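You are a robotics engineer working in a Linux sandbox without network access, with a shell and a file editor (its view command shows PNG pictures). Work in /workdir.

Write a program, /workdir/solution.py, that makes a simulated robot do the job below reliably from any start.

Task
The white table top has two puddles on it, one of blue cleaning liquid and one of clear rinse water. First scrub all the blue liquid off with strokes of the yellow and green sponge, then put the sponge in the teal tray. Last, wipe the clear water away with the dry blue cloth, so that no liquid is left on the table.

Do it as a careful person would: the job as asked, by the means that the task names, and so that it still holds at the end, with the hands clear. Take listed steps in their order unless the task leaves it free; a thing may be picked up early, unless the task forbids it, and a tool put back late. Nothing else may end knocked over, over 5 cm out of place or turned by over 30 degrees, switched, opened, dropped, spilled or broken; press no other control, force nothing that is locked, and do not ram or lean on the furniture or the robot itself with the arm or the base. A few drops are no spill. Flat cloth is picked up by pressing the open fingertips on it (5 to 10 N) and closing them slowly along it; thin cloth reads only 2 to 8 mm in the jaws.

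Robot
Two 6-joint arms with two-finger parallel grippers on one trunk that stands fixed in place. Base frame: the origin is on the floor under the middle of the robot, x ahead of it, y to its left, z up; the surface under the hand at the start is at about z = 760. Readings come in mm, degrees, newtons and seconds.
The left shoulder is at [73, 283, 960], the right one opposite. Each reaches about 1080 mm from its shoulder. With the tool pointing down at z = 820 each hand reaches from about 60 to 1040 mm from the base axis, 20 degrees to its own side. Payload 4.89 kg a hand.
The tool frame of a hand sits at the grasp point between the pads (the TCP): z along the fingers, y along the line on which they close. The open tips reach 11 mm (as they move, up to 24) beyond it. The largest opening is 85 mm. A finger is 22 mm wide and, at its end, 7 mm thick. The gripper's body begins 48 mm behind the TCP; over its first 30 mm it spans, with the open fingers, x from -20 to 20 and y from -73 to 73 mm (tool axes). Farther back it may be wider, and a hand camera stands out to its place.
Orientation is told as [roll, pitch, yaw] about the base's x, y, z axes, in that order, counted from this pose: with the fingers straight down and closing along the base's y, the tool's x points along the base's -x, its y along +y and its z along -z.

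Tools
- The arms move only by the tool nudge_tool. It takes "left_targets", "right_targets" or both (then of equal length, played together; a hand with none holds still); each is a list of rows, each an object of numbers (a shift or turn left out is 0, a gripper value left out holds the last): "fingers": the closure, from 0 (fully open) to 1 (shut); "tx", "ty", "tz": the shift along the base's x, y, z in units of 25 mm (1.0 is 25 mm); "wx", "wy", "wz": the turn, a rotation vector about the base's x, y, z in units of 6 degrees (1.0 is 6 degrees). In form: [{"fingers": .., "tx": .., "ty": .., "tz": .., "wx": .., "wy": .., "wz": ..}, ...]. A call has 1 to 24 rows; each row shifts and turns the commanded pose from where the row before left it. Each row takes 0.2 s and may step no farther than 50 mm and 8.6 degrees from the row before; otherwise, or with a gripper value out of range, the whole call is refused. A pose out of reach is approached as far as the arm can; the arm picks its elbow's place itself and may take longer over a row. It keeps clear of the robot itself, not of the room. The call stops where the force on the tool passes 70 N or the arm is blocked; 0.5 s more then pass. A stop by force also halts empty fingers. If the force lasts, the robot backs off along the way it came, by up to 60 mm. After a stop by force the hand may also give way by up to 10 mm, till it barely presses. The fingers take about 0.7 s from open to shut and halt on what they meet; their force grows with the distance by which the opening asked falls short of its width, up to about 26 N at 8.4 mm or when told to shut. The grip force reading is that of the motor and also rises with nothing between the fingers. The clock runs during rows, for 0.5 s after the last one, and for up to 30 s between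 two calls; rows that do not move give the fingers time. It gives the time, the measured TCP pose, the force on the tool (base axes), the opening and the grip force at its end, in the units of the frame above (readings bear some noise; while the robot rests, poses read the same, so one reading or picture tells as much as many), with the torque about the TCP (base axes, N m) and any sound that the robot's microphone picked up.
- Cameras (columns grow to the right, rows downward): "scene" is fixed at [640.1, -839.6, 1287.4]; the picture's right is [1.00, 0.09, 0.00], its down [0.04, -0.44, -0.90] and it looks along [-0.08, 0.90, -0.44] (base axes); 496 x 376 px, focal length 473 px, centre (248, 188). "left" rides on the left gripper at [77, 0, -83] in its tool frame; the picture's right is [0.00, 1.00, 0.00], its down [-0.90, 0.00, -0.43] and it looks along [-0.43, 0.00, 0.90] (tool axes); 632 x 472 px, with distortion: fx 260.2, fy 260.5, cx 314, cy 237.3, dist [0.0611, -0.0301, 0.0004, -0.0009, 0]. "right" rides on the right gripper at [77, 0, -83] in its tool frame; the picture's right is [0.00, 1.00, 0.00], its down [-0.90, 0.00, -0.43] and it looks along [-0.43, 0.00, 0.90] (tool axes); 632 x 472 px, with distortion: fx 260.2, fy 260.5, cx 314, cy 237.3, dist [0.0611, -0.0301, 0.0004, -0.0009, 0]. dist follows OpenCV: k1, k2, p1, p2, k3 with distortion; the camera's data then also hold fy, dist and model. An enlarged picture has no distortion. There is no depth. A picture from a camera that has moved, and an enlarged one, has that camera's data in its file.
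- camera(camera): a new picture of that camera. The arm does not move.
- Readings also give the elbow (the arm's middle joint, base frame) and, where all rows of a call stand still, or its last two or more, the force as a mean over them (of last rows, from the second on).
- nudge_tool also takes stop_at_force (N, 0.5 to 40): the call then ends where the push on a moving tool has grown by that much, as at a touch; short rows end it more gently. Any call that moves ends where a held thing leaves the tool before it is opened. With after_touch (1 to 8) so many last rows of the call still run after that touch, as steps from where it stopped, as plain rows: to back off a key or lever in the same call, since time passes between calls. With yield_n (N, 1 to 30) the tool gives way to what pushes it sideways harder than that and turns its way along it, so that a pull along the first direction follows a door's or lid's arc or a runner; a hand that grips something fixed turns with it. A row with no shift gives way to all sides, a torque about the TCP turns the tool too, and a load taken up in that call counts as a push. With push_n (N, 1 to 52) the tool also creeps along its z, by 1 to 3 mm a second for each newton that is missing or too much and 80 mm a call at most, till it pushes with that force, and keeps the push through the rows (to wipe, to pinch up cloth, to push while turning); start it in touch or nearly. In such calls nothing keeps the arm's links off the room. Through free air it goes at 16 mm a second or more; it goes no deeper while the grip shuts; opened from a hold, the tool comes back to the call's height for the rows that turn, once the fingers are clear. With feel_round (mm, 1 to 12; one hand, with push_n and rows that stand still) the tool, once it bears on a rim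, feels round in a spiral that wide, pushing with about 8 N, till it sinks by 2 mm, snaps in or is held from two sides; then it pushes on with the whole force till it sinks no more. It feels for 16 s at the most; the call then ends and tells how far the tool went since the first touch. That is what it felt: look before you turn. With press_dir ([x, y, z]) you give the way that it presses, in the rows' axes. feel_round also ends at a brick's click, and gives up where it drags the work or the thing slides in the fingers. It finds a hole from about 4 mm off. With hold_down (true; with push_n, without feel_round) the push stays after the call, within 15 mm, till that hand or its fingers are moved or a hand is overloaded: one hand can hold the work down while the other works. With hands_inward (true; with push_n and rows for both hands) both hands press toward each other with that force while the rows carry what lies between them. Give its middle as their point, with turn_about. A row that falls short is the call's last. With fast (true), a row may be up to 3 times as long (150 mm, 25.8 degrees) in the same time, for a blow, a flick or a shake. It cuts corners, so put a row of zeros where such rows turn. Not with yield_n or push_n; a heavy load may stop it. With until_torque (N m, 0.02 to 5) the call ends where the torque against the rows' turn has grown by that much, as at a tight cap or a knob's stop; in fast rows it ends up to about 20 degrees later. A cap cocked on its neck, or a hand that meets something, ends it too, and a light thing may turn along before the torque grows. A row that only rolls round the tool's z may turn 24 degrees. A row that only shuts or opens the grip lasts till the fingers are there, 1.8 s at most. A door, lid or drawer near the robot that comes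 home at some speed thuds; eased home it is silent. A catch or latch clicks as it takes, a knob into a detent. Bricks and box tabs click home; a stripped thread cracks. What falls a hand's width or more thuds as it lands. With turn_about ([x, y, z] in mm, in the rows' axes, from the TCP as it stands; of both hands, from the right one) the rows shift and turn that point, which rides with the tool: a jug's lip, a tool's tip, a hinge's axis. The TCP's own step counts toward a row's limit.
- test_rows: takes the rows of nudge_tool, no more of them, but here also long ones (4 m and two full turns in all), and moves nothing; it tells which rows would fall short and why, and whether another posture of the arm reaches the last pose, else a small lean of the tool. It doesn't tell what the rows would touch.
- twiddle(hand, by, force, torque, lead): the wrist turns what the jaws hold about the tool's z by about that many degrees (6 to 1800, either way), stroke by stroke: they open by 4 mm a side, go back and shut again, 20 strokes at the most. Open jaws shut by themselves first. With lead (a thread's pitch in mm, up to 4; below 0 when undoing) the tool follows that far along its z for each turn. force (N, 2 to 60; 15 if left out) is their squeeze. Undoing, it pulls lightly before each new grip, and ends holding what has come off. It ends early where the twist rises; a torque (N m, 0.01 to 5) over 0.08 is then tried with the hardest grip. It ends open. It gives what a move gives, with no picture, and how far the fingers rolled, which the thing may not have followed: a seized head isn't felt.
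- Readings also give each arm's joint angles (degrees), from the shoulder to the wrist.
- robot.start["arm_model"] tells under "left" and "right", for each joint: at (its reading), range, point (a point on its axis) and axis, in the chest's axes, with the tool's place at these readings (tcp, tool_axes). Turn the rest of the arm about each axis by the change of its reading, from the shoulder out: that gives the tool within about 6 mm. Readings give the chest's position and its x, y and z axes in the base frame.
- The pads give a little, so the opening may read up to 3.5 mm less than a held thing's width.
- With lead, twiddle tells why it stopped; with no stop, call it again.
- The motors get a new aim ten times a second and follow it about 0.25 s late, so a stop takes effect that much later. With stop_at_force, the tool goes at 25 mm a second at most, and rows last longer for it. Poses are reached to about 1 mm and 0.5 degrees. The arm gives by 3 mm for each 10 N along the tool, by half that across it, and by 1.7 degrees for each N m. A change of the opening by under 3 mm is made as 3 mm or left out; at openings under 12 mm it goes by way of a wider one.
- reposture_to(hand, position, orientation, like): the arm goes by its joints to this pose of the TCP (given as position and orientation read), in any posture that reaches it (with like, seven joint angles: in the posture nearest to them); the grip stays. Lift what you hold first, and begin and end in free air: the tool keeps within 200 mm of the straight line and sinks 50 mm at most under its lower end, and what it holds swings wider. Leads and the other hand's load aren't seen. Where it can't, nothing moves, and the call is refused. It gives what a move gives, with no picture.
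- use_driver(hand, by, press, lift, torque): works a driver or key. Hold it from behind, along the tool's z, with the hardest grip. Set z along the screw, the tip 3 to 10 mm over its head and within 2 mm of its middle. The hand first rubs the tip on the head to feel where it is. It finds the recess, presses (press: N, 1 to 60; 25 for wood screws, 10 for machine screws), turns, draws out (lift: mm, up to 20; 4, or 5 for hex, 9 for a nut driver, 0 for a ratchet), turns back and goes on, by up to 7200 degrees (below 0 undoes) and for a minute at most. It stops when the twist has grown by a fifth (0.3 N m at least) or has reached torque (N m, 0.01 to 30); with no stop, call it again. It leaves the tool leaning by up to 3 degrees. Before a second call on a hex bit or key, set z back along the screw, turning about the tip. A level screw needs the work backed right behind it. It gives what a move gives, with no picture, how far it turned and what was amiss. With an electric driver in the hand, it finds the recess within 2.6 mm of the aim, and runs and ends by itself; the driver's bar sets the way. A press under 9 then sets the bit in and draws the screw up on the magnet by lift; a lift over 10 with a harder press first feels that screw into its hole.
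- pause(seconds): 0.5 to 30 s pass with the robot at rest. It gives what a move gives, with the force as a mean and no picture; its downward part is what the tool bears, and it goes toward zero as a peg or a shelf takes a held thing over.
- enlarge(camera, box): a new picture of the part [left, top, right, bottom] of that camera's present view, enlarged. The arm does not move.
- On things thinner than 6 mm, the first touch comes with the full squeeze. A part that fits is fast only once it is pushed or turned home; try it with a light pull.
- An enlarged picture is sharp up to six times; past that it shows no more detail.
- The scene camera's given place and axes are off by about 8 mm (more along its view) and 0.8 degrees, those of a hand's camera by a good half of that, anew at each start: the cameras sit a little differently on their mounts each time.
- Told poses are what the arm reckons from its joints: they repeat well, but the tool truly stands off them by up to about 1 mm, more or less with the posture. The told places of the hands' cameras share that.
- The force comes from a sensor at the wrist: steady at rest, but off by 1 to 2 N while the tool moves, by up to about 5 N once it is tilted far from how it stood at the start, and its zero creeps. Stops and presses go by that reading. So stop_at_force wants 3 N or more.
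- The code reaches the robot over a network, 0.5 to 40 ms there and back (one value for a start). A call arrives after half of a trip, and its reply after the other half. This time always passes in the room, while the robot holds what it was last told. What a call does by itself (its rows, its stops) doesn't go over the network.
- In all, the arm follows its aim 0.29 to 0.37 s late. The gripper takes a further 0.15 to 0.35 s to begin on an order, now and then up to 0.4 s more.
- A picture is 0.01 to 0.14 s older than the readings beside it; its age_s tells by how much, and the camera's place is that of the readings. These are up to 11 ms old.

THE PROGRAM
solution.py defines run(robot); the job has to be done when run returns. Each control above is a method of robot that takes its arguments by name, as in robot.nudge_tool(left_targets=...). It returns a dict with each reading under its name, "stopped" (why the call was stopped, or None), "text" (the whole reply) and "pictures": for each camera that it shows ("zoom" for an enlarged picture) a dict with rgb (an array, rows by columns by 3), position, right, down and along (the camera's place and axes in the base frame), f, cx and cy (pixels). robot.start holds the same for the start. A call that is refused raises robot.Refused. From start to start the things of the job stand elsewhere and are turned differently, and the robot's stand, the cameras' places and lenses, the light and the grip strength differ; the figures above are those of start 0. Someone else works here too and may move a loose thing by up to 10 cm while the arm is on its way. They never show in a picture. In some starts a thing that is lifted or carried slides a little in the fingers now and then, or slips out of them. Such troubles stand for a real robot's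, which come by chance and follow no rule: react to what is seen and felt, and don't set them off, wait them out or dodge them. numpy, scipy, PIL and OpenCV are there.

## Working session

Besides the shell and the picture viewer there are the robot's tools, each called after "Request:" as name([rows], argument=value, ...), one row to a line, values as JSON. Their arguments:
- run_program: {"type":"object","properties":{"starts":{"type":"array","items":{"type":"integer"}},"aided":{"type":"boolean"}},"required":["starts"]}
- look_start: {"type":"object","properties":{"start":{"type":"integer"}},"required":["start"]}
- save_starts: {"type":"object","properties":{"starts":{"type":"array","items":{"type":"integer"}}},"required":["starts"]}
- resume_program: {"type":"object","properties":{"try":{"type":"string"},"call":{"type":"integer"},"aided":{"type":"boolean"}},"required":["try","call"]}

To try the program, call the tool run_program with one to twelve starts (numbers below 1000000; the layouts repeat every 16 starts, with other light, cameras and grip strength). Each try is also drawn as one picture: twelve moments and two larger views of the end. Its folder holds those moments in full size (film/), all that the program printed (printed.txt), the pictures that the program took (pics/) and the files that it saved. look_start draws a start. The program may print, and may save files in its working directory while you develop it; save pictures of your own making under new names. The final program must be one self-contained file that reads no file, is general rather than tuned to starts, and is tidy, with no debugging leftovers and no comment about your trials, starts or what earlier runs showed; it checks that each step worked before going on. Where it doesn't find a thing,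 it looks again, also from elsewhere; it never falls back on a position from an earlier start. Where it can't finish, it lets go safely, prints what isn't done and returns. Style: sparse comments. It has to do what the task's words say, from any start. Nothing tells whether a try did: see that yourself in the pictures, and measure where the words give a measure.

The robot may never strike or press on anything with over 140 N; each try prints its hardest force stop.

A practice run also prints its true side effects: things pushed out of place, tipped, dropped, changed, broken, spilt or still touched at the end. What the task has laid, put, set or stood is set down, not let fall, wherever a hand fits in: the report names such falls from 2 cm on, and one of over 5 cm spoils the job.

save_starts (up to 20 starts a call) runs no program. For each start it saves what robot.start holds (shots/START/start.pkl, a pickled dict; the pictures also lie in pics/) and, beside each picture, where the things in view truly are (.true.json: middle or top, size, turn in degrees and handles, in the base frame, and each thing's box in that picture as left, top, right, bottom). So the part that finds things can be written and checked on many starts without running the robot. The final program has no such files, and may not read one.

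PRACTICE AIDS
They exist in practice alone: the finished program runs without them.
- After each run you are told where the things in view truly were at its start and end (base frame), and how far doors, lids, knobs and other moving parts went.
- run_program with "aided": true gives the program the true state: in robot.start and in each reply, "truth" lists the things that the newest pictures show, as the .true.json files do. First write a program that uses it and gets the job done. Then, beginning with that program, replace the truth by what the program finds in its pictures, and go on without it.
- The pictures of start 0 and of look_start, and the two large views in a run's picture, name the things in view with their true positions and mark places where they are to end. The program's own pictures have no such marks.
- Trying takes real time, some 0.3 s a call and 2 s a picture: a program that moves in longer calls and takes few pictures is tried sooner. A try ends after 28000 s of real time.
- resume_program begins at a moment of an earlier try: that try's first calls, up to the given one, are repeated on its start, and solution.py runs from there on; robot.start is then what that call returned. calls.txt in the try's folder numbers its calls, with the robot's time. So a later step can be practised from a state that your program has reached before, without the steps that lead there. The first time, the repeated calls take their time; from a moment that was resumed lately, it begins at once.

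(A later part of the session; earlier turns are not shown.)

Request:
run_program(starts=[5,6,16,22,28,38,48,62], aided=true)

```text
start 5: the program ran to its end; ended at 30 s after 24 calls; force stops 0; side effects: sponge was laid on the spill, not wiped over it; picture: runs/008_start5/film.png
truly, at the start (base frame, mm): sponge middle [703.0, -270.0, 776.0]; printed tray middle [677.0, -7.0, 771.0], turned 155.0 degrees; microfibre cloth middle [898.0, 275.0, 763.0], its own corners [[811.0, 369.0, 763.0], [804.0, 193.0, 763.0], [980.0, 186.0, 764.0], [987.0, 360.0, 763.0]], 100% lying open
truly, at the end (base frame, mm): sponge middle [703.0, -270.0, 776.0]; printed tray middle [677.0, -7.0, 771.0], turned 155.0 degrees; microfibre cloth middle [898.0, 275.0, 763.0], its own corners [[811.0, 369.0, 763.0], [804.0, 193.0, 763.0], [980.0, 186.0, 764.0], [987.0, 360.0, 763.0]], 100% lying open; sanding block middle [885.0, 52.0, 775.0], turned 0.0 degrees; dryer cord middle [1034.0, 453.0, 773.0]; small filament spool middle [939.0, 500.0, 783.0], turned -50.0 degrees; printed shelf bracket middle [1122.0, 379.0, 797.0], turned -90.0 degrees; failed print middle [1029.0, 65.0, 771.0], turned -91.0 degrees; printer plug middle [1155.0, 155.0, 812.0], turned -90.0 degrees; flat-nose pliers middle [718.0, 518.0, 766.0], turned -90.0 degrees; printed wedge middle [1157.0, 441.0, 781.0], turned -84.0 degrees; support scrap middle [1065.0, 5.0, 769.0], turned -20.0 degrees; flat-nose pliers handle middle [685.0, 547.0, 766.0], turned to -0.0 degrees (shut 0.0, open 28.0); printer cord middle [1044.0, 643.0, 768.0]; smooth build plate middle [971.0, -115.0, 761.0], turned -90.0 degrees; plate cleaner middle [1185.0, -40.0, 872.0], turned -104.0 degrees
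truly, parts that move: spool scale tare button slides from 0 (shut) to 2 (open) mm: -0 at the start, -0 to -0 on the way, -0 at the end; flat-nose pliers handle turns from 0 (shut) to 28 (open) degrees: -0 at the start, -0 to -0 on the way, -0 at the end; long-nose pliers handle turns from 0 (shut) to 28 (open) degrees: -0 at the start, -0 to -0 on the way, -0 at the end
   1.4 go        r n=4 p=[580.0, -220.2, 1019.5] yaw=0.0 F=[-0.2, 0.4, 0.5] w=85.1 g=0.1   
   view 1 right ['look', 'run', '<module>', '_run_code']
   3.9 go        r n=8 p=[672.8, -379.2, 990.1] yaw=50.0 F=[-0.4, 0.7, -0.1] w=85.1 g=0.0   
   view 2 right ['look', 'look_at', 'run', '<module>']
   6.3 go        r n=8 p=[699.1, -394.9, 890.0] yaw=0.2 F=[-0.4, 0.0, 0.5] w=85.1 g=0.1   
   view 3 right ['look', 'look_at', 'run', '<module>']
   8.9 go        r n=9 p=[674.2, -419.3, 950.5] yaw=-60.3 F=[0.1, 0.4, -0.3] w=85.1 g=0.0   
   view 4 right ['look', 'look_at', 'run', '<module>']
  11.3 go        r n=8 p=[693.2, -299.3, 929.4] yaw=-108.8 F=[0.1, 0.5, -0.2] w=85.1 g=0.1   
   view 5 right ['look', 'look_at', 'run', '<module>']
  13.1 go        r n=5 p=[703.2, -269.8, 835.6] yaw=-108.8 F=[0.2, 0.6, 0.6] w=85.1 g=0.1   
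   view 6 right ['look', 'run', '<module>', '_run_code']
  15.3 go        l n=7 p=[469.1, 399.4, 1050.2] yaw=0.0 F=[0.3, -0.6, -0.4] w=85.1 g=0.1   
  18.9 go        r n=15 p=[704.4, -19.9, 930.1] yaw=-25.1 F=[0.1, 0.0, -0.1] w=85.1 g=0.1   
   view 7 right ['look', 'look_at', 'run', '<module>']
  22.5 go        r n=13 p=[471.1, -400.6, 1049.4] yaw=0.1 F=[0.4, 0.6, 0.0] w=85.1 g=0.2   
  24.2 go        l n=6 p=[581.3, 250.2, 1020.3] yaw=0.0 F=[0.0, 0.3, -0.3] w=85.1 g=0.0   
   view 8 left ['look', 'run', '<module>', '_run_code']
  26.2 go        l n=6 p=[690.1, 295.4, 909.5] yaw=0.0 F=[0.1, -0.1, -0.4] w=85.1 g=0.1   
   view 9 left ['look', 'look_at', 'run', '<module>']
  28.3 go        l n=6 p=[857.8, 274.5, 1000.3] yaw=0.0 F=[0.6, 0.4, -0.1] w=85.1 g=0.1   
   view 10 left ['look', 'run', '<module>', '_run_code']
  30.5 go        l n=7 p=[898.3, 275.1, 860.0] yaw=0.0 F=[0.1, 0.2, 0.3] w=85.1 g=0.1   
   view 11 left ['look', 'run', '<module>', '_run_code']

start 6: the program ran to its end; ended at 29 s after 24 calls; force stops 0; side effects: sponge was laid on the spill, not wiped over it; picture: runs/008_start6/film.png
truly, at the start (base frame, mm): sponge middle [639.0, -107.0, 776.0]; printed tray middle [499.0, -24.0, 771.0], turned -172.0 degrees; microfibre cloth middle [798.0, 325.0, 763.0], its own corners [[711.0, 419.0, 763.0], [705.0, 243.0, 763.0], [880.0, 236.0, 764.0], [887.0, 410.0, 763.0]], 100% lying open; flat-nose pliers middle [618.0, 568.0, 766.0], turned -90.0 degrees; sanding block middle [785.0, 102.0, 775.0], turned 0.0 degrees; printed cable clip middle [700.0, 566.0, 767.0], turned -10.0 degrees; flat-nose pliers handle middle [585.0, 597.0, 766.0], turned to -0.0 degrees (shut 0.0, open 28.0); printed cable clip middle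 [703.0, 594.0, 767.0], turned 10.0 degrees; spool scale tare button middle [749.0, -375.0, 779.0], slid to -0.0 (shut 0.0, open 2.0); small filament spool middle [839.0, 549.0, 783.0], turned -50.0 degrees
truly, at the end (base frame, mm): sponge middle [639.0, -107.0, 776.0]; printed tray middle [499.0, -24.0, 771.0], turned -172.0 degrees; microfibre cloth middle [798.0, 325.0, 763.0], its own corners [[711.0, 419.0, 763.0], [705.0, 243.0, 763.0], [880.0, 236.0, 764.0], [887.0, 410.0, 763.0]], 100% lying open; sanding block middle [785.0, 102.0, 775.0], turned 0.0 degrees; small filament spool middle [839.0, 549.0, 783.0], turned -50.0 degrees; dryer cord middle [934.0, 502.0, 773.0]; printed shelf bracket middle [1022.0, 429.0, 797.0], turned -90.0 degrees; dryer plug middle [1055.0, 315.0, 812.0], turned -90.0 degrees; failed print middle [929.0, 115.0, 771.0], turned -91.0 degrees; printer plug middle [1055.0, 205.0, 812.0], turned -90.0 degrees; printed wedge middle [1057.0, 490.0, 781.0], turned -84.0 degrees; support scrap middle [965.0, 55.0, 769.0], turned -20.0 degrees; spool scale tare button middle [749.0, -375.0, 779.0], slid to -0.0 (shut 0.0, open 2.0); printer cord middle [944.0, 693.0, 768.0]; smooth build plate middle [871.0, -65.0, 761.0], turned -90.0 degrees; plate cleaner middle [1085.0, 10.0, 872.0], turned -104.0 degrees
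truly, parts that move: flat-nose pliers handle turns from 0 (shut) to 28 (open) degrees: -0 at the start, -0 to -0 on the way, -0 at the end; spool scale tare button slides from 0 (shut) to 2 (open) mm: -0 at the start, -0 to -0 on the way, -0 at the end; long-nose pliers handle turns from 0 (shut) to 28 (open) degrees: -0 at the start, -0 to -0 on the way, -0 at the end; plate cleaner trigger turns from 0 (shut) to 20 (open) degrees: -0 at the start, -0 to -0 on the way, -0 at the end
   1.5 go        r n=4 p=[579.7, -220.1, 1020.2] yaw=0.0 F=[0.0, 0.3, -0.3] w=85.3 g=0.1   
   view 1 right ['look', 'run', '<module>', '_run_code']
   4.0 go        r n=8 p=[573.6, -329.6, 990.4] yaw=50.1 F=[-0.3, 0.2, 0.1] w=85.3 g=0.1   
   view 2 right ['look', 'look_at', 'run', '<module>']
   6.5 go        r n=8 p=[598.8, -344.5, 889.6] yaw=0.0 F=[-0.7, -0.1, 0.2] w=85.3 g=0.0   
   view 3 right ['look', 'look_at', 'run', '<module>']
   9.1 go        r n=9 p=[574.2, -369.4, 950.0] yaw=-59.9 F=[0.2, 0.0, -0.5] w=85.3 g=0.0   
   view 4 right ['look', 'look_at', 'run', '<module>']
  11.7 go        r n=8 p=[667.2, -119.8, 929.0] yaw=-25.3 F=[-0.4, 0.0, 0.0] w=85.3 g=0.0   
   view 5 right ['look', 'look_at', 'run', '<module>']
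  13.5 go        r n=5 p=[638.7, -107.2, 835.6] yaw=-25.3 F=[-0.5, 0.1, 0.5] w=85.3 g=0.1   
   view 6 right ['look', 'run', '<module>', '_run_code']
  15.4 go        l n=5 p=[469.5, 399.7, 1050.0] yaw=0.0 F=[-0.7, -0.4, -0.6] w=85.3 g=0.1   
  17.9 go        r n=9 p=[530.4, -19.9, 930.3] yaw=8.0 F=[-0.1, -0.2, -0.4] w=85.3 g=0.2   
   view 7 right ['look', 'look_at', 'run', '<module>']
  21.2 go        r n=12 p=[469.9, -400.3, 1050.3] yaw=0.3 F=[-0.3, 0.3, -0.3] w=85.3 g=0.0   
  23.0 go        l n=6 p=[580.3, 250.1, 1019.5] yaw=0.0 F=[-0.9, -0.1, 0.0] w=85.3 g=0.1   
   view 8 left ['look', 'run', '<module>', '_run_code']
  24.9 go        l n=5 p=[590.1, 345.2, 910.1] yaw=0.0 F=[0.1, 0.1, 0.2] w=85.3 g=0.2   
   view 9 left ['look', 'look_at', 'run', '<module>']
  26.9 go        l n=6 p=[757.7, 325.0, 999.9] yaw=0.0 F=[0.1, 0.0, -0.4] w=85.3 g=0.1   
   view 10 left ['look', 'run', '<module>', '_run_code']
  29.2 go        l n=7 p=[798.1, 325.0, 859.9] yaw=0.0 F=[0.0, 0.1, 0.2] w=85.3 g=0.0   
   view 11 left ['look', 'run', '<module>', '_run_code']

start 16: the program ran to its end; ended at 30 s after 24 calls; force stops 0; side effects: sponge was laid on the spill, not wiped over it; picture: runs/008_start16/film.png
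truly, at the start (base frame, mm): sponge middle [654.0, -189.0, 776.0]; printed tray middle [708.0, 159.0, 771.0], turned 96.0 degrees; microfibre cloth middle [898.0, 325.0, 763.0], its own corners [[811.0, 419.0, 763.0], [805.0, 243.0, 763.0], [980.0, 236.0, 764.0], [987.0, 410.0, 763.0]], 100% lying open; flat-nose pliers middle [718.0, 568.0, 766.0], turned -90.0 degrees; flat-nose pliers handle middle [685.0, 597.0, 766.0], turned to -0.0 degrees (shut 0.0, open 28.0); printed cable clip middle [800.0, 566.0, 767.0], turned -10.0 degrees; long-nose pliers middle [648.0, 681.0, 766.0], turned -90.0 degrees; printed cable clip middle [803.0, 594.0, 767.0], turned 10.0 degrees; long-nose pliers handle middle [593.0, 684.0, 766.0], turned to -0.0 degrees (shut 0.0, open 28.0); filament spool middle [735.0, 761.0, 951.0], turned -90.0 degrees; outer right roller middle [796.0, 709.0, 860.0], turned to 0.0 degrees (shut 0.0, open 360.0); small filament spool middle [939.0, 549.0, 783.0], turned -50.0 degrees
truly, at the end (base frame, mm): sponge middle [654.0, -189.0, 776.0]; printed tray middle [708.0, 159.0, 771.0], turned 96.0 degrees; microfibre cloth middle [898.0, 325.0, 763.0], its own corners [[811.0, 419.0, 763.0], [805.0, 243.0, 763.0], [980.0, 236.0, 764.0], [987.0, 410.0, 763.0]], 100% lying open; sanding block middle [885.0, 102.0, 775.0], turned 0.0 degrees; small filament spool middle [939.0, 549.0, 783.0], turned -50.0 degrees; dryer cord middle [1034.0, 502.0, 773.0]; printed shelf bracket middle [1122.0, 429.0, 797.0], turned -90.0 degrees; failed print middle [1029.0, 115.0, 771.0], turned -91.0 degrees; flat-nose pliers middle [718.0, 568.0, 766.0], turned -90.0 degrees; printed wedge middle [1157.0, 490.0, 781.0], turned -84.0 degrees; purge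 curl middle [1115.0, 94.0, 767.0], turned -90.0 degrees; support scrap middle [1065.0, 55.0, 769.0], turned -20.0 degrees; flat-nose pliers handle middle [685.0, 597.0, 766.0], turned to -0.0 degrees (shut 0.0, open 28.0); printer cord middle [1044.0, 692.0, 768.0]; smooth build plate middle [971.0, -65.0, 761.0], turned -90.0 degrees; long-nose pliers middle [648.0, 681.0, 766.0], turned -90.0 degrees
truly, parts that move: flat-nose pliers handle turns from 0 (shut) to 28 (open) degrees: -0 at the start, -0 to -0 on the way, -0 at the end; long-nose pliers handle turns from 0 (shut) to 28 (open) degrees: -0 at the start, -0 to -0 on the way, -0 at the end; outer right roller turns from 0 (shut) to 360 (open) degrees: 0 at the start, 0 to 0 on the way, 0 at the end; spool scale tare button slides from 0 (shut) to 2 (open) mm: -0 at the start, -0 to -0 on the way, -0 at the end
   1.5 go        r n=4 p=[580.2, -220.2, 1019.5] yaw=0.0 F=[-0.5, 0.2, 0.4] w=85.2 g=0.1   
   view 1 right ['look', 'run', '<module>', '_run_code']
   4.0 go        r n=8 p=[673.1, -329.4, 990.0] yaw=50.1 F=[-0.5, 0.1, 0.3] w=85.2 g=0.1   
   view 2 right ['look', 'look_at', 'run', '<module>']
   6.4 go        r n=8 p=[698.8, -344.5, 889.9] yaw=-0.2 F=[-0.5, -0.1, 0.6] w=85.2 g=0.0   
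   view 3 right ['look', 'look_at', 'run', '<module>']
   9.1 go        r n=9 p=[674.4, -369.9, 950.3] yaw=-59.9 F=[-0.2, -0.2, -0.3] w=85.2 g=0.1   
   view 4 right ['look', 'look_at', 'run', '<module>']
  11.2 go        r n=6 p=[681.7, -202.2, 929.3] yaw=-27.0 F=[-0.5, -0.7, 0.6] w=85.2 g=0.2   
   view 5 right ['look', 'look_at', 'run', '<module>']
  13.1 go        r n=5 p=[653.8, -189.7, 835.4] yaw=-27.0 F=[-0.4, -0.1, 0.4] w=85.2 g=0.0   
   view 6 right ['look', 'run', '<module>', '_run_code']
  15.0 go        l n=5 p=[470.1, 400.1, 1049.8] yaw=0.0 F=[0.3, 0.0, 0.0] w=85.2 g=0.1   
  18.3 go        r n=13 p=[711.1, 128.5, 930.0] yaw=-84.2 F=[-0.1, -0.6, 0.5] w=85.2 g=0.0   
   view 7 right ['look', 'look_at', 'run', '<module>']
  22.4 go        r n=16 p=[469.8, -399.9, 1050.1] yaw=-0.3 F=[-0.3, 0.1, -0.1] w=85.2 g=0.0   
  24.2 go        l n=6 p=[579.5, 250.2, 1020.2] yaw=0.0 F=[-0.4, 0.3, 0.0] w=85.2 g=0.0   
   view 8 left ['look', 'run', '<module>', '_run_code']
  26.3 go        l n=6 p=[690.2, 345.3, 910.3] yaw=-0.1 F=[-0.9, -0.1, 0.6] w=85.2 g=0.0   
   view 9 left ['look', 'look_at', 'run', '<module>']
  28.3 go        l n=6 p=[858.2, 324.3, 999.9] yaw=-0.1 F=[-0.4, -0.1, -0.7] w=85.2 g=0.1   
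   view 10 left ['look', 'run', '<module>', '_run_code']
  30.4 go        l n=6 p=[898.0, 325.3, 859.7] yaw=0.0 F=[-0.4, 0.3, 0.0] w=85.2 g=0.0   
   view 11 left ['look', 'run', '<module>', '_run_code']

start 22: the program ran to its end; ended at 29 s after 24 calls; force stops 0; side effects: sponge was laid on the spill, not wiped over it; picture: runs/008_start22/film.png
truly, at the start (base frame, mm): sponge middle [639.0, -107.0, 776.0]; printed tray middle [499.0, -24.0, 771.0], turned -172.0 degrees; microfibre cloth middle [798.0, 325.0, 763.0], its own corners [[711.0, 419.0, 763.0], [705.0, 243.0, 763.0], [880.0, 236.0, 764.0], [887.0, 410.0, 763.0]], 100% lying open; spool scale tare button middle [749.0, -375.0, 779.0], slid to -0.0 (shut 0.0, open 2.0); sanding block middle [785.0, 102.0, 775.0], turned 0.0 degrees; spool scale middle [835.0, -320.0, 769.0], turned -90.0 degrees; smooth build plate middle [871.0, -65.0, 761.0], turned -90.0 degrees
truly, at the end (base frame, mm): sponge middle [639.0, -107.0, 776.0]; printed tray middle [499.0, -24.0, 771.0], turned -172.0 degrees; microfibre cloth middle [798.0, 325.0, 763.0], its own corners [[711.0, 419.0, 763.0], [705.0, 243.0, 763.0], [880.0, 236.0, 764.0], [887.0, 410.0, 763.0]], 100% lying open; small filament spool middle [839.0, 549.0, 783.0], turned -50.0 degrees; sanding block middle [785.0, 102.0, 775.0], turned 0.0 degrees; dryer cord middle [934.0, 502.0, 773.0]; printed shelf bracket middle [1022.0, 429.0, 797.0], turned -90.0 degrees; dryer plug middle [1055.0, 315.0, 812.0], turned -90.0 degrees; failed print middle [929.0, 115.0, 771.0], turned -91.0 degrees; printed wedge middle [1057.0, 490.0, 781.0], turned -84.0 degrees; support scrap middle [965.0, 55.0, 769.0], turned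 -20.0 degrees; spool scale tare button middle [749.0, -375.0, 779.0], slid to -0.0 (shut 0.0, open 2.0); printer cord middle [944.0, 693.0, 768.0]; smooth build plate middle [871.0, -65.0, 761.0], turned -90.0 degrees; plate cleaner middle [1085.0, 10.0, 872.0], turned -104.0 degrees
truly, parts that move: spool scale tare button slides from 0 (shut) to 2 (open) mm: -0 at the start, -0 to -0 on the way, -0 at the end; bed adhesive spray trigger turns from 0 (shut) to 20 (open) degrees: -0 at the start, -0 to -0 on the way, -0 at the end; flat-nose pliers handle turns from 0 (shut) to 28 (open) degrees: -0 at the start, -0 to -0 on the way, -0 at the end; long-nose pliers handle turns from 0 (shut) to 28 (open) degrees: -0 at the start, -0 to -0 on the way, -0 at the end
   1.2 go        r n=3 p=[580.4, -219.8, 1020.2] yaw=0.0 F=[-0.8, 0.8, 0.8] w=85.3 g=0.0   
   view 1 right ['look', 'run', '<module>', '_run_code']
   3.7 go        r n=8 p=[573.5, -328.4, 990.5] yaw=50.0 F=[0.1, 0.2, -0.4] w=85.3 g=0.0   
   view 2 right ['look', 'look_at', 'run', '<module>']
   6.1 go        r n=8 p=[597.8, -345.4, 889.3] yaw=0.0 F=[-0.5, 0.1, 0.4] w=85.3 g=0.1   
   view 3 right ['look', 'look_at', 'run', '<module>']
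   8.8 go        r n=9 p=[574.7, -369.5, 949.8] yaw=-60.2 F=[-0.3, 0.6, -0.8] w=85.3 g=0.0   
   view 4 right ['look', 'look_at', 'run', '<module>']
  11.2 go        r n=8 p=[667.1, -119.9, 930.0] yaw=-24.9 F=[-0.7, 0.0, 0.2] w=85.3 g=0.0   
   view 5 right ['look', 'look_at', 'run', '<module>']
  13.0 go        r n=5 p=[639.4, -107.0, 835.3] yaw=-25.0 F=[-0.1, -0.2, 0.7] w=85.3 g=0.0   
   view 6 right ['look', 'run', '<module>', '_run_code']
  15.2 go        l n=7 p=[469.6, 400.4, 1050.0] yaw=-0.1 F=[0.2, -0.7, -0.2] w=85.3 g=0.0   
  17.6 go        r n=9 p=[530.5, -19.7, 930.0] yaw=7.9 F=[0.1, 1.1, -0.1] w=85.3 g=0.0   
   view 7 right ['look', 'look_at', 'run', '<module>']
  20.9 go        r n=12 p=[469.7, -400.6, 1049.8] yaw=0.2 F=[-0.5, 0.2, 0.3] w=85.3 g=0.1   
  22.7 go        l n=6 p=[580.5, 249.7, 1019.1] yaw=-0.1 F=[-0.1, 0.2, 0.0] w=85.3 g=0.1   
   view 8 left ['look', 'run', '<module>', '_run_code']
  24.6 go        l n=5 p=[590.1, 344.8, 910.9] yaw=0.4 F=[-0.1, 0.0, 0.2] w=85.3 g=0.1   
   view 9 left ['look', 'look_at', 'run', '<module>']
  26.6 go        l n=6 p=[758.6, 324.4, 999.1] yaw=-0.1 F=[0.0, 0.2, -0.1] w=85.3 g=0.0   
   view 10 left ['look', 'run', '<module>', '_run_code']
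  28.7 go        l n=6 p=[797.1, 325.1, 860.1] yaw=-0.1 F=[0.1, -0.1, 0.0] w=85.3 g=0.0   
   view 11 left ['look', 'run', '<module>', '_run_code']

start 28: the program ran to its end; ended at 30 s after 24 calls; force stops 0; side effects: sponge was laid on the spill, not wiped over it; picture: runs/008_start28/film.png
truly, at the start (base frame, mm): sponge middle [593.0, -239.0, 776.0]; printed tray middle [691.0, 50.0, 771.0], turned -165.0 degrees; microfibre cloth middle [848.0, 275.0, 763.0], its own corners [[761.0, 369.0, 763.0], [755.0, 193.0, 763.0], [930.0, 186.0, 764.0], [937.0, 360.0, 763.0]], 100% lying open; flat-nose pliers middle [668.0, 518.0, 766.0], turned -90.0 degrees; flat-nose pliers handle middle [635.0, 547.0, 766.0], turned to -0.0 degrees (shut 0.0, open 28.0); printed cable clip middle [750.0, 516.0, 767.0], turned -10.0 degrees; spool scale tare button middle [799.0, -425.0, 779.0], slid to -0.0 (shut 0.0, open 2.0); printed cable clip middle [753.0, 544.0, 767.0], turned 10.0 degrees; long-nose pliers middle [598.0, 631.0, 766.0], turned -90.0 degrees; long-nose pliers handle middle [543.0, 634.0, 766.0], turned to -0.0 degrees (shut 0.0, open 28.0); spool scale middle [885.0, -370.0, 769.0], turned -90.0 degrees; small filament spool middle [889.0, 499.0, 783.0], turned -50.0 degrees; sanding block middle [835.0, 52.0, 775.0], turned 0.0 degrees
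truly, at the end (base frame, mm): sponge middle [593.0, -239.0, 776.0]; printed tray middle [691.0, 50.0, 771.0], turned -165.0 degrees; microfibre cloth middle [848.0, 275.0, 763.0], its own corners [[761.0, 369.0, 763.0], [755.0, 193.0, 763.0], [930.0, 186.0, 764.0], [937.0, 360.0, 763.0]], 100% lying open; sanding block middle [835.0, 52.0, 775.0], turned 0.0 degrees; dryer cord middle [984.0, 452.0, 773.0]; small filament spool middle [889.0, 499.0, 783.0], turned -50.0 degrees; printed shelf bracket middle [1072.0, 379.0, 797.0], turned -90.0 degrees; dryer plug middle [1105.0, 265.0, 812.0], turned -90.0 degrees; failed print middle [979.0, 65.0, 771.0], turned -91.0 degrees; printer plug middle [1105.0, 155.0, 812.0], turned -90.0 degrees; flat-nose pliers middle [668.0, 518.0, 766.0], turned -90.0 degrees; printed wedge middle [1107.0, 440.0, 781.0], turned -84.0 degrees; purge curl middle [1065.0, 44.0, 767.0], turned -90.0 degrees; support scrap middle [1015.0, 5.0, 769.0], turned -20.0 degrees; printer cord middle [994.0, 642.0, 768.0]; smooth build plate middle [921.0, -115.0, 761.0], turned -90.0 degrees
truly, parts that move: flat-nose pliers handle turns from 0 (shut) to 28 (open) degrees: -0 at the start, -0 to -0 on the way, -0 at the end; spool scale tare button slides from 0 (shut) to 2 (open) mm: -0 at the start, -0 to -0 on the way, -0 at the end; long-nose pliers handle turns from 0 (shut) to 28 (open) degrees: -0 at the start, -0 to -0 on the way, -0 at the end; dryer door turns from 0 (shut) to 92 (open) degrees: 0 at the start, 0 to 0 on the way, 0 at the end
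   1.3 go        r n=3 p=[580.0, -219.5, 1020.3] yaw=-0.1 F=[-0.3, -0.6, 0.0] w=85.3 g=0.1   
   view 1 right ['look', 'run', '<module>', '_run_code']
   3.8 go        r n=8 p=[623.6, -379.3, 990.1] yaw=50.1 F=[-0.4, -0.2, 0.2] w=85.3 g=0.0   
   view 2 right ['look', 'look_at', 'run', '<module>']
   6.2 go        r n=8 p=[648.5, -394.9, 889.7] yaw=-0.1 F=[-0.5, -0.4, -0.2] w=85.3 g=0.1   
   view 3 right ['look', 'look_at', 'run', '<module>']
   8.8 go        r n=9 p=[623.5, -418.6, 949.8] yaw=-59.9 F=[-0.5, -0.5, -0.8] w=85.3 g=0.1   
   view 4 right ['look', 'look_at', 'run', '<module>']
  11.9 go        r n=11 p=[624.0, -229.3, 929.9] yaw=17.5 F=[0.0, 0.0, 0.4] w=85.3 g=0.0   
   view 5 right ['look', 'look_at', 'run', '<module>']
  13.7 go        r n=5 p=[593.0, -239.5, 834.8] yaw=17.4 F=[-0.1, -0.6, 0.7] w=85.3 g=0.0   
   view 6 right ['look', 'run', '<module>', '_run_code']
  15.6 go        l n=5 p=[469.5, 400.7, 1049.8] yaw=0.0 F=[-0.3, 0.0, 0.1] w=85.3 g=0.1   
  18.8 go        r n=13 p=[721.4, 58.4, 929.8] yaw=14.9 F=[-0.5, -0.3, 0.0] w=85.3 g=0.1   
   view 7 right ['look', 'look_at', 'run', '<module>']
  22.7 go        r n=15 p=[469.0, -399.3, 1050.4] yaw=0.2 F=[-0.2, 0.0, 0.0] w=85.3 g=0.1   
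  24.5 go        l n=6 p=[580.0, 249.6, 1019.3] yaw=0.0 F=[-0.9, -0.2, -0.2] w=85.3 g=0.0   
   view 8 left ['look', 'run', '<module>', '_run_code']
  26.3 go        l n=5 p=[640.1, 295.8, 910.0] yaw=0.0 F=[-0.1, -0.2, 0.5] w=85.3 g=0.0   
   view 9 left ['look', 'look_at', 'run', '<module>']
  28.4 go        l n=6 p=[808.4, 274.9, 1000.4] yaw=0.0 F=[-0.6, 0.6, -0.6] w=85.3 g=0.1   
   view 10 left ['look', 'run', '<module>', '_run_code']
  30.5 go        l n=6 p=[847.9, 274.6, 860.2] yaw=0.0 F=[-0.3, 0.1, -0.2] w=85.3 g=0.1   
   view 11 left ['look', 'run', '<module>', '_run_code']

start 38: the program ran to its end; ended at 29 s after 24 calls; force stops 0; side effects: sponge was laid on the spill, not wiped over it; picture: runs/008_start38/film.png
truly, at the start (base frame, mm): sponge middle [639.0, -107.0, 776.0]; printed tray middle [499.0, -24.0, 771.0], turned -172.0 degrees; microfibre cloth middle [798.0, 325.0, 763.0], its own corners [[711.0, 419.0, 763.0], [705.0, 243.0, 763.0], [880.0, 236.0, 764.0], [887.0, 410.0, 763.0]], 100% lying open; spool scale tare button middle [749.0, -375.0, 779.0], slid to -0.0 (shut 0.0, open 2.0); spool scale middle [835.0, -320.0, 769.0], turned -90.0 degrees; marker pen middle [825.0, -455.0, 769.0], turned -2.0 degrees; sanding block middle [785.0, 102.0, 775.0], turned 0.0 degrees; flat-nose pliers middle [618.0, 568.0, 766.0], turned -90.0 degrees; smooth build plate middle [871.0, -65.0, 761.0], turned -90.0 degrees; support scrap middle [982.0, -285.0, 770.0], turned -65.0 degrees; purge curl middle [978.0, -360.0, 766.0], turned -170.0 degrees; purge curl middle [980.0, -212.0, 766.0], turned 50.0 degrees; support scrap middle [995.0, -318.0, 768.0], turned -140.0 degrees; lid middle [1065.0, -270.0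, 867.0], turned -90.0 degrees; fit gauge middle [890.0, -540.0, 768.0], turned -90.0 degrees; flat-nose pliers handle middle [585.0, 597.0, 766.0], turned to -0.0 degrees (shut 0.0, open 28.0)
truly, at the end (base frame, mm): sponge middle [639.0, -107.0, 776.0]; printed tray middle [499.0, -24.0, 771.0], turned -172.0 degrees; microfibre cloth middle [798.0, 325.0, 763.0], its own corners [[711.0, 419.0, 763.0], [705.0, 243.0, 763.0], [880.0, 236.0, 764.0], [887.0, 410.0, 763.0]], 100% lying open; sanding block middle [785.0, 102.0, 775.0], turned 0.0 degrees; dryer cord middle [934.0, 502.0, 773.0]; small filament spool middle [839.0, 549.0, 783.0], turned -50.0 degrees; printed shelf bracket middle [1022.0, 429.0, 797.0], turned -90.0 degrees; dryer plug middle [1055.0, 315.0, 812.0], turned -90.0 degrees; failed print middle [929.0, 115.0, 771.0], turned -91.0 degrees; printed cable clip middle [700.0, 566.0, 767.0], turned -10.0 degrees; printer plug middle [1055.0, 205.0, 812.0], turned -90.0 degrees; flat-nose pliers middle [618.0, 568.0, 766.0], turned -90.0 degrees; printed wedge middle [1057.0, 490.0, 781.0], turned -84.0 degrees; purge curl middle [1015.0, 94.0, 767.0], turned -90.0 degrees; support scrap middle [965.0, 55.0, 769.0], turned -20.0 degrees; flat-nose pliers handle middle [585.0, 597.0, 766.0], turned to -0.0 degrees (shut 0.0, open 28.0)
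truly, parts that move: spool scale tare button slides from 0 (shut) to 2 (open) mm: -0 at the start, -0 to -0 on the way, -0 at the end; flat-nose pliers handle turns from 0 (shut) to 28 (open) degrees: -0 at the start, -0 to -0 on the way, -0 at the end; long-nose pliers handle turns from 0 (shut) to 28 (open) degrees: -0 at the start, -0 to -0 on the way, -0 at the end
   1.5 go        r n=4 p=[579.8, -220.2, 1019.7] yaw=-0.1 F=[0.4, -0.6, -0.1] w=85.2 g=0.1   
   view 1 right ['look', 'run', '<module>', '_run_code']
   3.9 go        r n=8 p=[573.7, -328.9, 990.5] yaw=50.0 F=[0.0, 0.6, 0.2] w=85.2 g=0.2   
   view 2 right ['look', 'look_at', 'run', '<module>']
   6.2 go        r n=8 p=[598.9, -345.3, 889.6] yaw=0.0 F=[-0.4, 0.0, 0.3] w=85.2 g=0.0   
   view 3 right ['look', 'look_at', 'run', '<module>']
   8.9 go        r n=9 p=[574.1, -369.3, 950.0] yaw=-59.7 F=[-0.4, -0.2, 0.0] w=85.2 g=0.0   
   view 4 right ['look', 'look_at', 'run', '<module>']
  11.3 go        r n=8 p=[666.9, -119.8, 929.6] yaw=-25.1 F=[-0.2, -0.2, -0.3] w=85.2 g=0.0   
   view 5 right ['look', 'look_at', 'run', '<module>']
  13.2 go        r n=5 p=[639.4, -107.0, 834.4] yaw=-25.2 F=[-0.3, 0.0, 0.5] w=85.2 g=0.1   
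   view 6 right ['look', 'run', '<module>', '_run_code']
  15.0 go        l n=5 p=[469.8, 399.6, 1050.6] yaw=0.0 F=[0.3, -0.6, 0.1] w=85.2 g=0.0   
  17.4 go        r n=9 p=[530.2, -19.9, 930.9] yaw=7.8 F=[0.3, 0.1, 0.1] w=85.2 g=0.0   
   view 7 right ['look', 'look_at', 'run', '<module>']
  20.6 go        r n=12 p=[469.4, -399.9, 1049.4] yaw=0.1 F=[-0.3, 0.4, -0.1] w=85.2 g=0.1   
  22.4 go        l n=6 p=[579.8, 250.3, 1019.6] yaw=0.0 F=[0.5, 0.3, 0.4] w=85.2 g=0.0   
   view 8 left ['look', 'run', '<module>', '_run_code']
  24.2 go        l n=5 p=[590.6, 345.1, 910.0] yaw=0.0 F=[0.0, 0.0, 0.5] w=85.2 g=0.0   
   view 9 left ['look', 'look_at', 'run', '<module>']
  26.2 go        l n=6 p=[757.6, 325.2, 999.6] yaw=0.0 F=[-0.2, -0.3, 0.1] w=85.2 g=0.1   
   view 10 left ['look', 'run', '<module>', '_run_code']
  28.6 go        l n=7 p=[798.4, 324.7, 859.9] yaw=0.0 F=[-0.3, -0.3, 0.6] w=85.2 g=0.0   
   view 11 left ['look', 'run', '<module>', '_run_code']

start 48: the program ran to its end; ended at 30 s after 24 calls; force stops 0; side effects: sponge was laid on the spill, not wiped over it; picture: runs/008_start48/film.png
truly, at the start (base frame, mm): sponge middle [654.0, -189.0, 776.0]; printed tray middle [708.0, 159.0, 771.0], turned 96.0 degrees; microfibre cloth middle [898.0, 325.0, 763.0], its own corners [[811.0, 419.0, 763.0], [804.0, 243.0, 763.0], [980.0, 236.0, 764.0], [987.0, 410.0, 763.0]], 100% lying open; flat-nose pliers middle [718.0, 568.0, 766.0], turned -90.0 degrees; flat-nose pliers handle middle [685.0, 597.0, 766.0], turned to -0.0 degrees (shut 0.0, open 28.0); printed cable clip middle [800.0, 566.0, 767.0], turned -10.0 degrees; long-nose pliers middle [648.0, 682.0, 766.0], turned -90.0 degrees; filament spool middle [735.0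, 761.0, 951.0], turned -90.0 degrees; printed cable clip middle [803.0, 594.0, 767.0], turned 10.0 degrees; long-nose pliers handle middle [593.0, 684.0, 766.0], turned to -0.0 degrees (shut 0.0, open 28.0)
truly, at the end (base frame, mm): sponge middle [654.0, -189.0, 776.0]; printed tray middle [708.0, 159.0, 771.0], turned 96.0 degrees; microfibre cloth middle [898.0, 325.0, 763.0], its own corners [[811.0, 419.0, 763.0], [804.0, 243.0, 763.0], [980.0, 236.0, 764.0], [987.0, 410.0, 763.0]], 100% lying open; sanding block middle [885.0, 102.0, 775.0], turned 0.0 degrees; dryer cord middle [1034.0, 503.0, 773.0]; small filament spool middle [939.0, 550.0, 783.0], turned -50.0 degrees; printed shelf bracket middle [1122.0, 429.0, 797.0], turned -90.0 degrees; dryer plug middle [1155.0, 315.0, 812.0], turned -90.0 degrees; failed print middle [1029.0, 115.0, 771.0], turned -91.0 degrees; printed cable clip middle [800.0, 566.0, 767.0], turned -10.0 degrees; printer plug middle [1155.0, 205.0, 812.0], turned -90.0 degrees; flat-nose pliers middle [718.0, 568.0, 766.0], turned -90.0 degrees; printed wedge middle [1157.0, 491.0, 781.0], turned -84.0 degrees; support scrap middle [1065.0, 55.0, 769.0], turned -20.0 degrees; flat-nose pliers handle middle [685.0, 597.0, 766.0], turned to -0.0 degrees (shut 0.0, open 28.0); printer cord middle [1044.0, 693.0, 768.0]
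truly, parts that move: flat-nose pliers handle turns from 0 (shut) to 28 (open) degrees: -0 at the start, -0 to -0 on the way, -0 at the end; long-nose pliers handle turns from 0 (shut) to 28 (open) degrees: -0 at the start, -0 to -0 on the way, -0 at the end; spool scale tare button slides from 0 (shut) to 2 (open) mm: -0 at the start, -0 to -0 on the way, -0 at the end
   1.4 go        r n=4 p=[580.0, -220.1, 1019.9] yaw=0.0 F=[-0.2, -0.2, 0.4] w=85.1 g=0.0   
   view 1 right ['look', 'run', '<module>', '_run_code']
   3.9 go        r n=8 p=[673.0, -329.2, 989.9] yaw=50.1 F=[-0.1, 0.0, 0.3] w=85.1 g=0.1   
   view 2 right ['look', 'look_at', 'run', '<module>']
   6.3 go        r n=8 p=[699.0, -344.7, 889.8] yaw=-0.1 F=[0.1, -0.2, 0.2] w=85.1 g=0.1   
   view 3 right ['look', 'look_at', 'run', '<module>']
   8.9 go        r n=9 p=[674.5, -370.6, 949.8] yaw=-60.0 F=[0.1, 0.0, -0.3] w=85.1 g=0.0   
   view 4 right ['look', 'look_at', 'run', '<module>']
  11.0 go        r n=6 p=[681.9, -202.1, 929.5] yaw=-27.1 F=[0.2, -0.3, 0.2] w=85.1 g=0.0   
   view 5 right ['look', 'look_at', 'run', '<module>']
  12.8 go        r n=5 p=[654.1, -188.8, 835.5] yaw=-27.2 F=[0.1, 0.0, 0.2] w=85.1 g=0.0   
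   view 6 right ['look', 'run', '<module>', '_run_code']
  14.6 go        l n=5 p=[469.9, 399.7, 1049.8] yaw=0.1 F=[0.3, -0.2, -1.1] w=85.1 g=0.0   
  17.9 go        r n=13 p=[711.0, 127.7, 929.9] yaw=-84.1 F=[-0.2, -0.2, -0.1] w=85.1 g=0.0   
   view 7 right ['look', 'look_at', 'run', '<module>']
  21.9 go        r n=16 p=[469.4, -400.6, 1050.1] yaw=-0.1 F=[0.0, 0.1, -0.1] w=85.1 g=0.0   
  23.7 go        l n=6 p=[579.7, 249.7, 1019.7] yaw=0.1 F=[0.4, -0.5, 0.0] w=85.1 g=0.2   
   view 8 left ['look', 'run', '<module>', '_run_code']
  25.7 go        l n=6 p=[690.5, 346.3, 910.5] yaw=-0.4 F=[0.0, -0.3, 0.0] w=85.1 g=0.1   
   view 9 left ['look', 'look_at', 'run', '<module>']
  27.8 go        l n=6 p=[857.4, 324.1, 1000.1] yaw=0.0 F=[-0.6, 0.6, -0.5] w=85.1 g=0.1   
   view 10 left ['look', 'run', '<module>', '_run_code']
  30.0 go        l n=7 p=[898.0, 325.2, 859.8] yaw=0.0 F=[-0.6, 0.2, 0.6] w=85.1 g=0.1   
   view 11 left ['look', 'run', '<module>', '_run_code']

start 62: the program ran to its end; ended at 29 s after 24 calls; force stops 0; side effects: sponge was laid on the spill, not wiped over it; picture: runs/008_start62/film.png
truly, at the start (base frame, mm): sponge middle [580.0, -256.0, 776.0]; printed tray middle [638.0, -63.0, 771.0], turned -57.0 degrees; microfibre cloth middle [848.0, 275.0, 763.0], its own corners [[761.0, 369.0, 763.0], [755.0, 193.0, 763.0], [930.0, 186.0, 764.0], [937.0, 360.0, 763.0]], 100% lying open; spool scale tare button middle [799.0, -425.0, 779.0], slid to -0.0 (shut 0.0, open 2.0); spool scale middle [885.0, -370.0, 769.0], turned -90.0 degrees
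truly, at the end (base frame, mm): sponge middle [580.0, -256.0, 776.0]; printed tray middle [638.0, -63.0, 771.0], turned -57.0 degrees; microfibre cloth middle [848.0, 275.0, 763.0], its own corners [[761.0, 369.0, 763.0], [755.0, 193.0, 763.0], [930.0, 186.0, 764.0], [937.0, 360.0, 763.0]], 100% lying open; sanding block middle [835.0, 52.0, 775.0], turned 0.0 degrees; dryer cord middle [984.0, 452.0, 773.0]; small filament spool middle [889.0, 499.0, 783.0], turned -50.0 degrees; printed shelf bracket middle [1072.0, 379.0, 797.0], turned -90.0 degrees; dryer plug middle [1105.0, 265.0, 812.0], turned -90.0 degrees; failed print middle [979.0, 65.0, 771.0], turned -91.0 degrees; printer plug middle [1105.0, 155.0, 812.0], turned -90.0 degrees; flat-nose pliers middle [668.0, 518.0, 766.0], turned -90.0 degrees; printed wedge middle [1107.0, 440.0, 781.0], turned -84.0 degrees; support scrap middle [1015.0, 5.0, 769.0], turned -20.0 degrees; printer cord middle [994.0, 642.0, 768.0]; smooth build plate middle [921.0, -115.0, 761.0], turned -90.0 degrees; plate cleaner trigger middle [1142.0, -10.0, 940.0], turned to -0.0 degrees (shut 0.0, open 20.0)
truly, parts that move: spool scale tare button slides from 0 (shut) to 2 (open) mm: -0 at the start, -0 to -0 on the way, -0 at the end; flat-nose pliers handle turns from 0 (shut) to 28 (open) degrees: -0 at the start, -0 to -0 on the way, -0 at the end; long-nose pliers handle turns from 0 (shut) to 28 (open) degrees: -0 at the start, -0 to -0 on the way, -0 at the end; dryer door turns from 0 (shut) to 92 (open) degrees: 0 at the start, 0 to 0 on the way, 0 at the end; plate cleaner trigger turns from 0 (shut) to 20 (open) degrees: -0 at the start, -0 to -0 on the way, -0 at the end
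   1.3 go        r n=3 p=[580.1, -219.7, 1019.7] yaw=0.0 F=[0.1, 0.1, 0.2] w=85.2 g=0.1   
   view 1 right ['look', 'run', '<module>', '_run_code']
   3.8 go        r n=8 p=[623.4, -379.5, 990.6] yaw=50.0 F=[0.0, 0.4, 0.2] w=85.2 g=0.1   
   view 2 right ['look', 'look_at', 'run', '<module>']
   6.3 go        r n=8 p=[648.8, -395.3, 889.8] yaw=0.0 F=[0.4, 0.2, 0.4] w=85.2 g=0.1   
   view 3 right ['look', 'look_at', 'run', '<module>']
   8.9 go        r n=9 p=[623.5, -418.7, 949.8] yaw=-60.0 F=[0.5, 0.2, -0.3] w=85.2 g=0.1   
   view 4 right ['look', 'look_at', 'run', '<module>']
  11.0 go        r n=6 p=[609.5, -267.7, 930.1] yaw=-20.8 F=[0.0, -0.2, 0.1] w=85.2 g=0.1   
   view 5 right ['look', 'look_at', 'run', '<module>']
  12.8 go        r n=5 p=[580.4, -255.6, 835.1] yaw=-20.9 F=[0.3, 0.1, 0.7] w=85.2 g=0.1   
   view 6 right ['look', 'run', '<module>', '_run_code']
  15.0 go        l n=7 p=[470.5, 400.3, 1049.8] yaw=0.0 F=[-0.2, -0.5, 0.3] w=85.2 g=0.0   
  17.4 go        r n=9 p=[654.8, -89.5, 929.3] yaw=-56.8 F=[0.1, 0.1, 0.0] w=85.2 g=0.1   
   view 7 right ['look', 'look_at', 'run', '<module>']
  20.5 go        r n=11 p=[470.0, -400.5, 1050.3] yaw=0.0 F=[0.1, 0.5, -0.2] w=85.2 g=0.1   
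  22.3 go        l n=6 p=[580.3, 248.9, 1019.4] yaw=0.0 F=[0.0, 0.5, 0.6] w=85.2 g=0.1   
   view 8 left ['look', 'run', '<module>', '_run_code']
  24.3 go        l n=5 p=[639.8, 295.8, 910.7] yaw=0.0 F=[-0.1, 0.1, 0.3] w=85.2 g=0.0   
   view 9 left ['look', 'look_at', 'run', '<module>']
  26.4 go        l n=6 p=[807.1, 274.4, 1000.3] yaw=0.0 F=[0.0, 0.1, -0.3] w=85.2 g=0.1   
   view 10 left ['look', 'run', '<module>', '_run_code']
  28.7 go        l n=7 p=[848.2, 275.3, 860.0] yaw=0.0 F=[-0.2, 0.1, 0.1] w=85.2 g=0.0   
   view 11 left ['look', 'run', '<module>', '_run_code']
```

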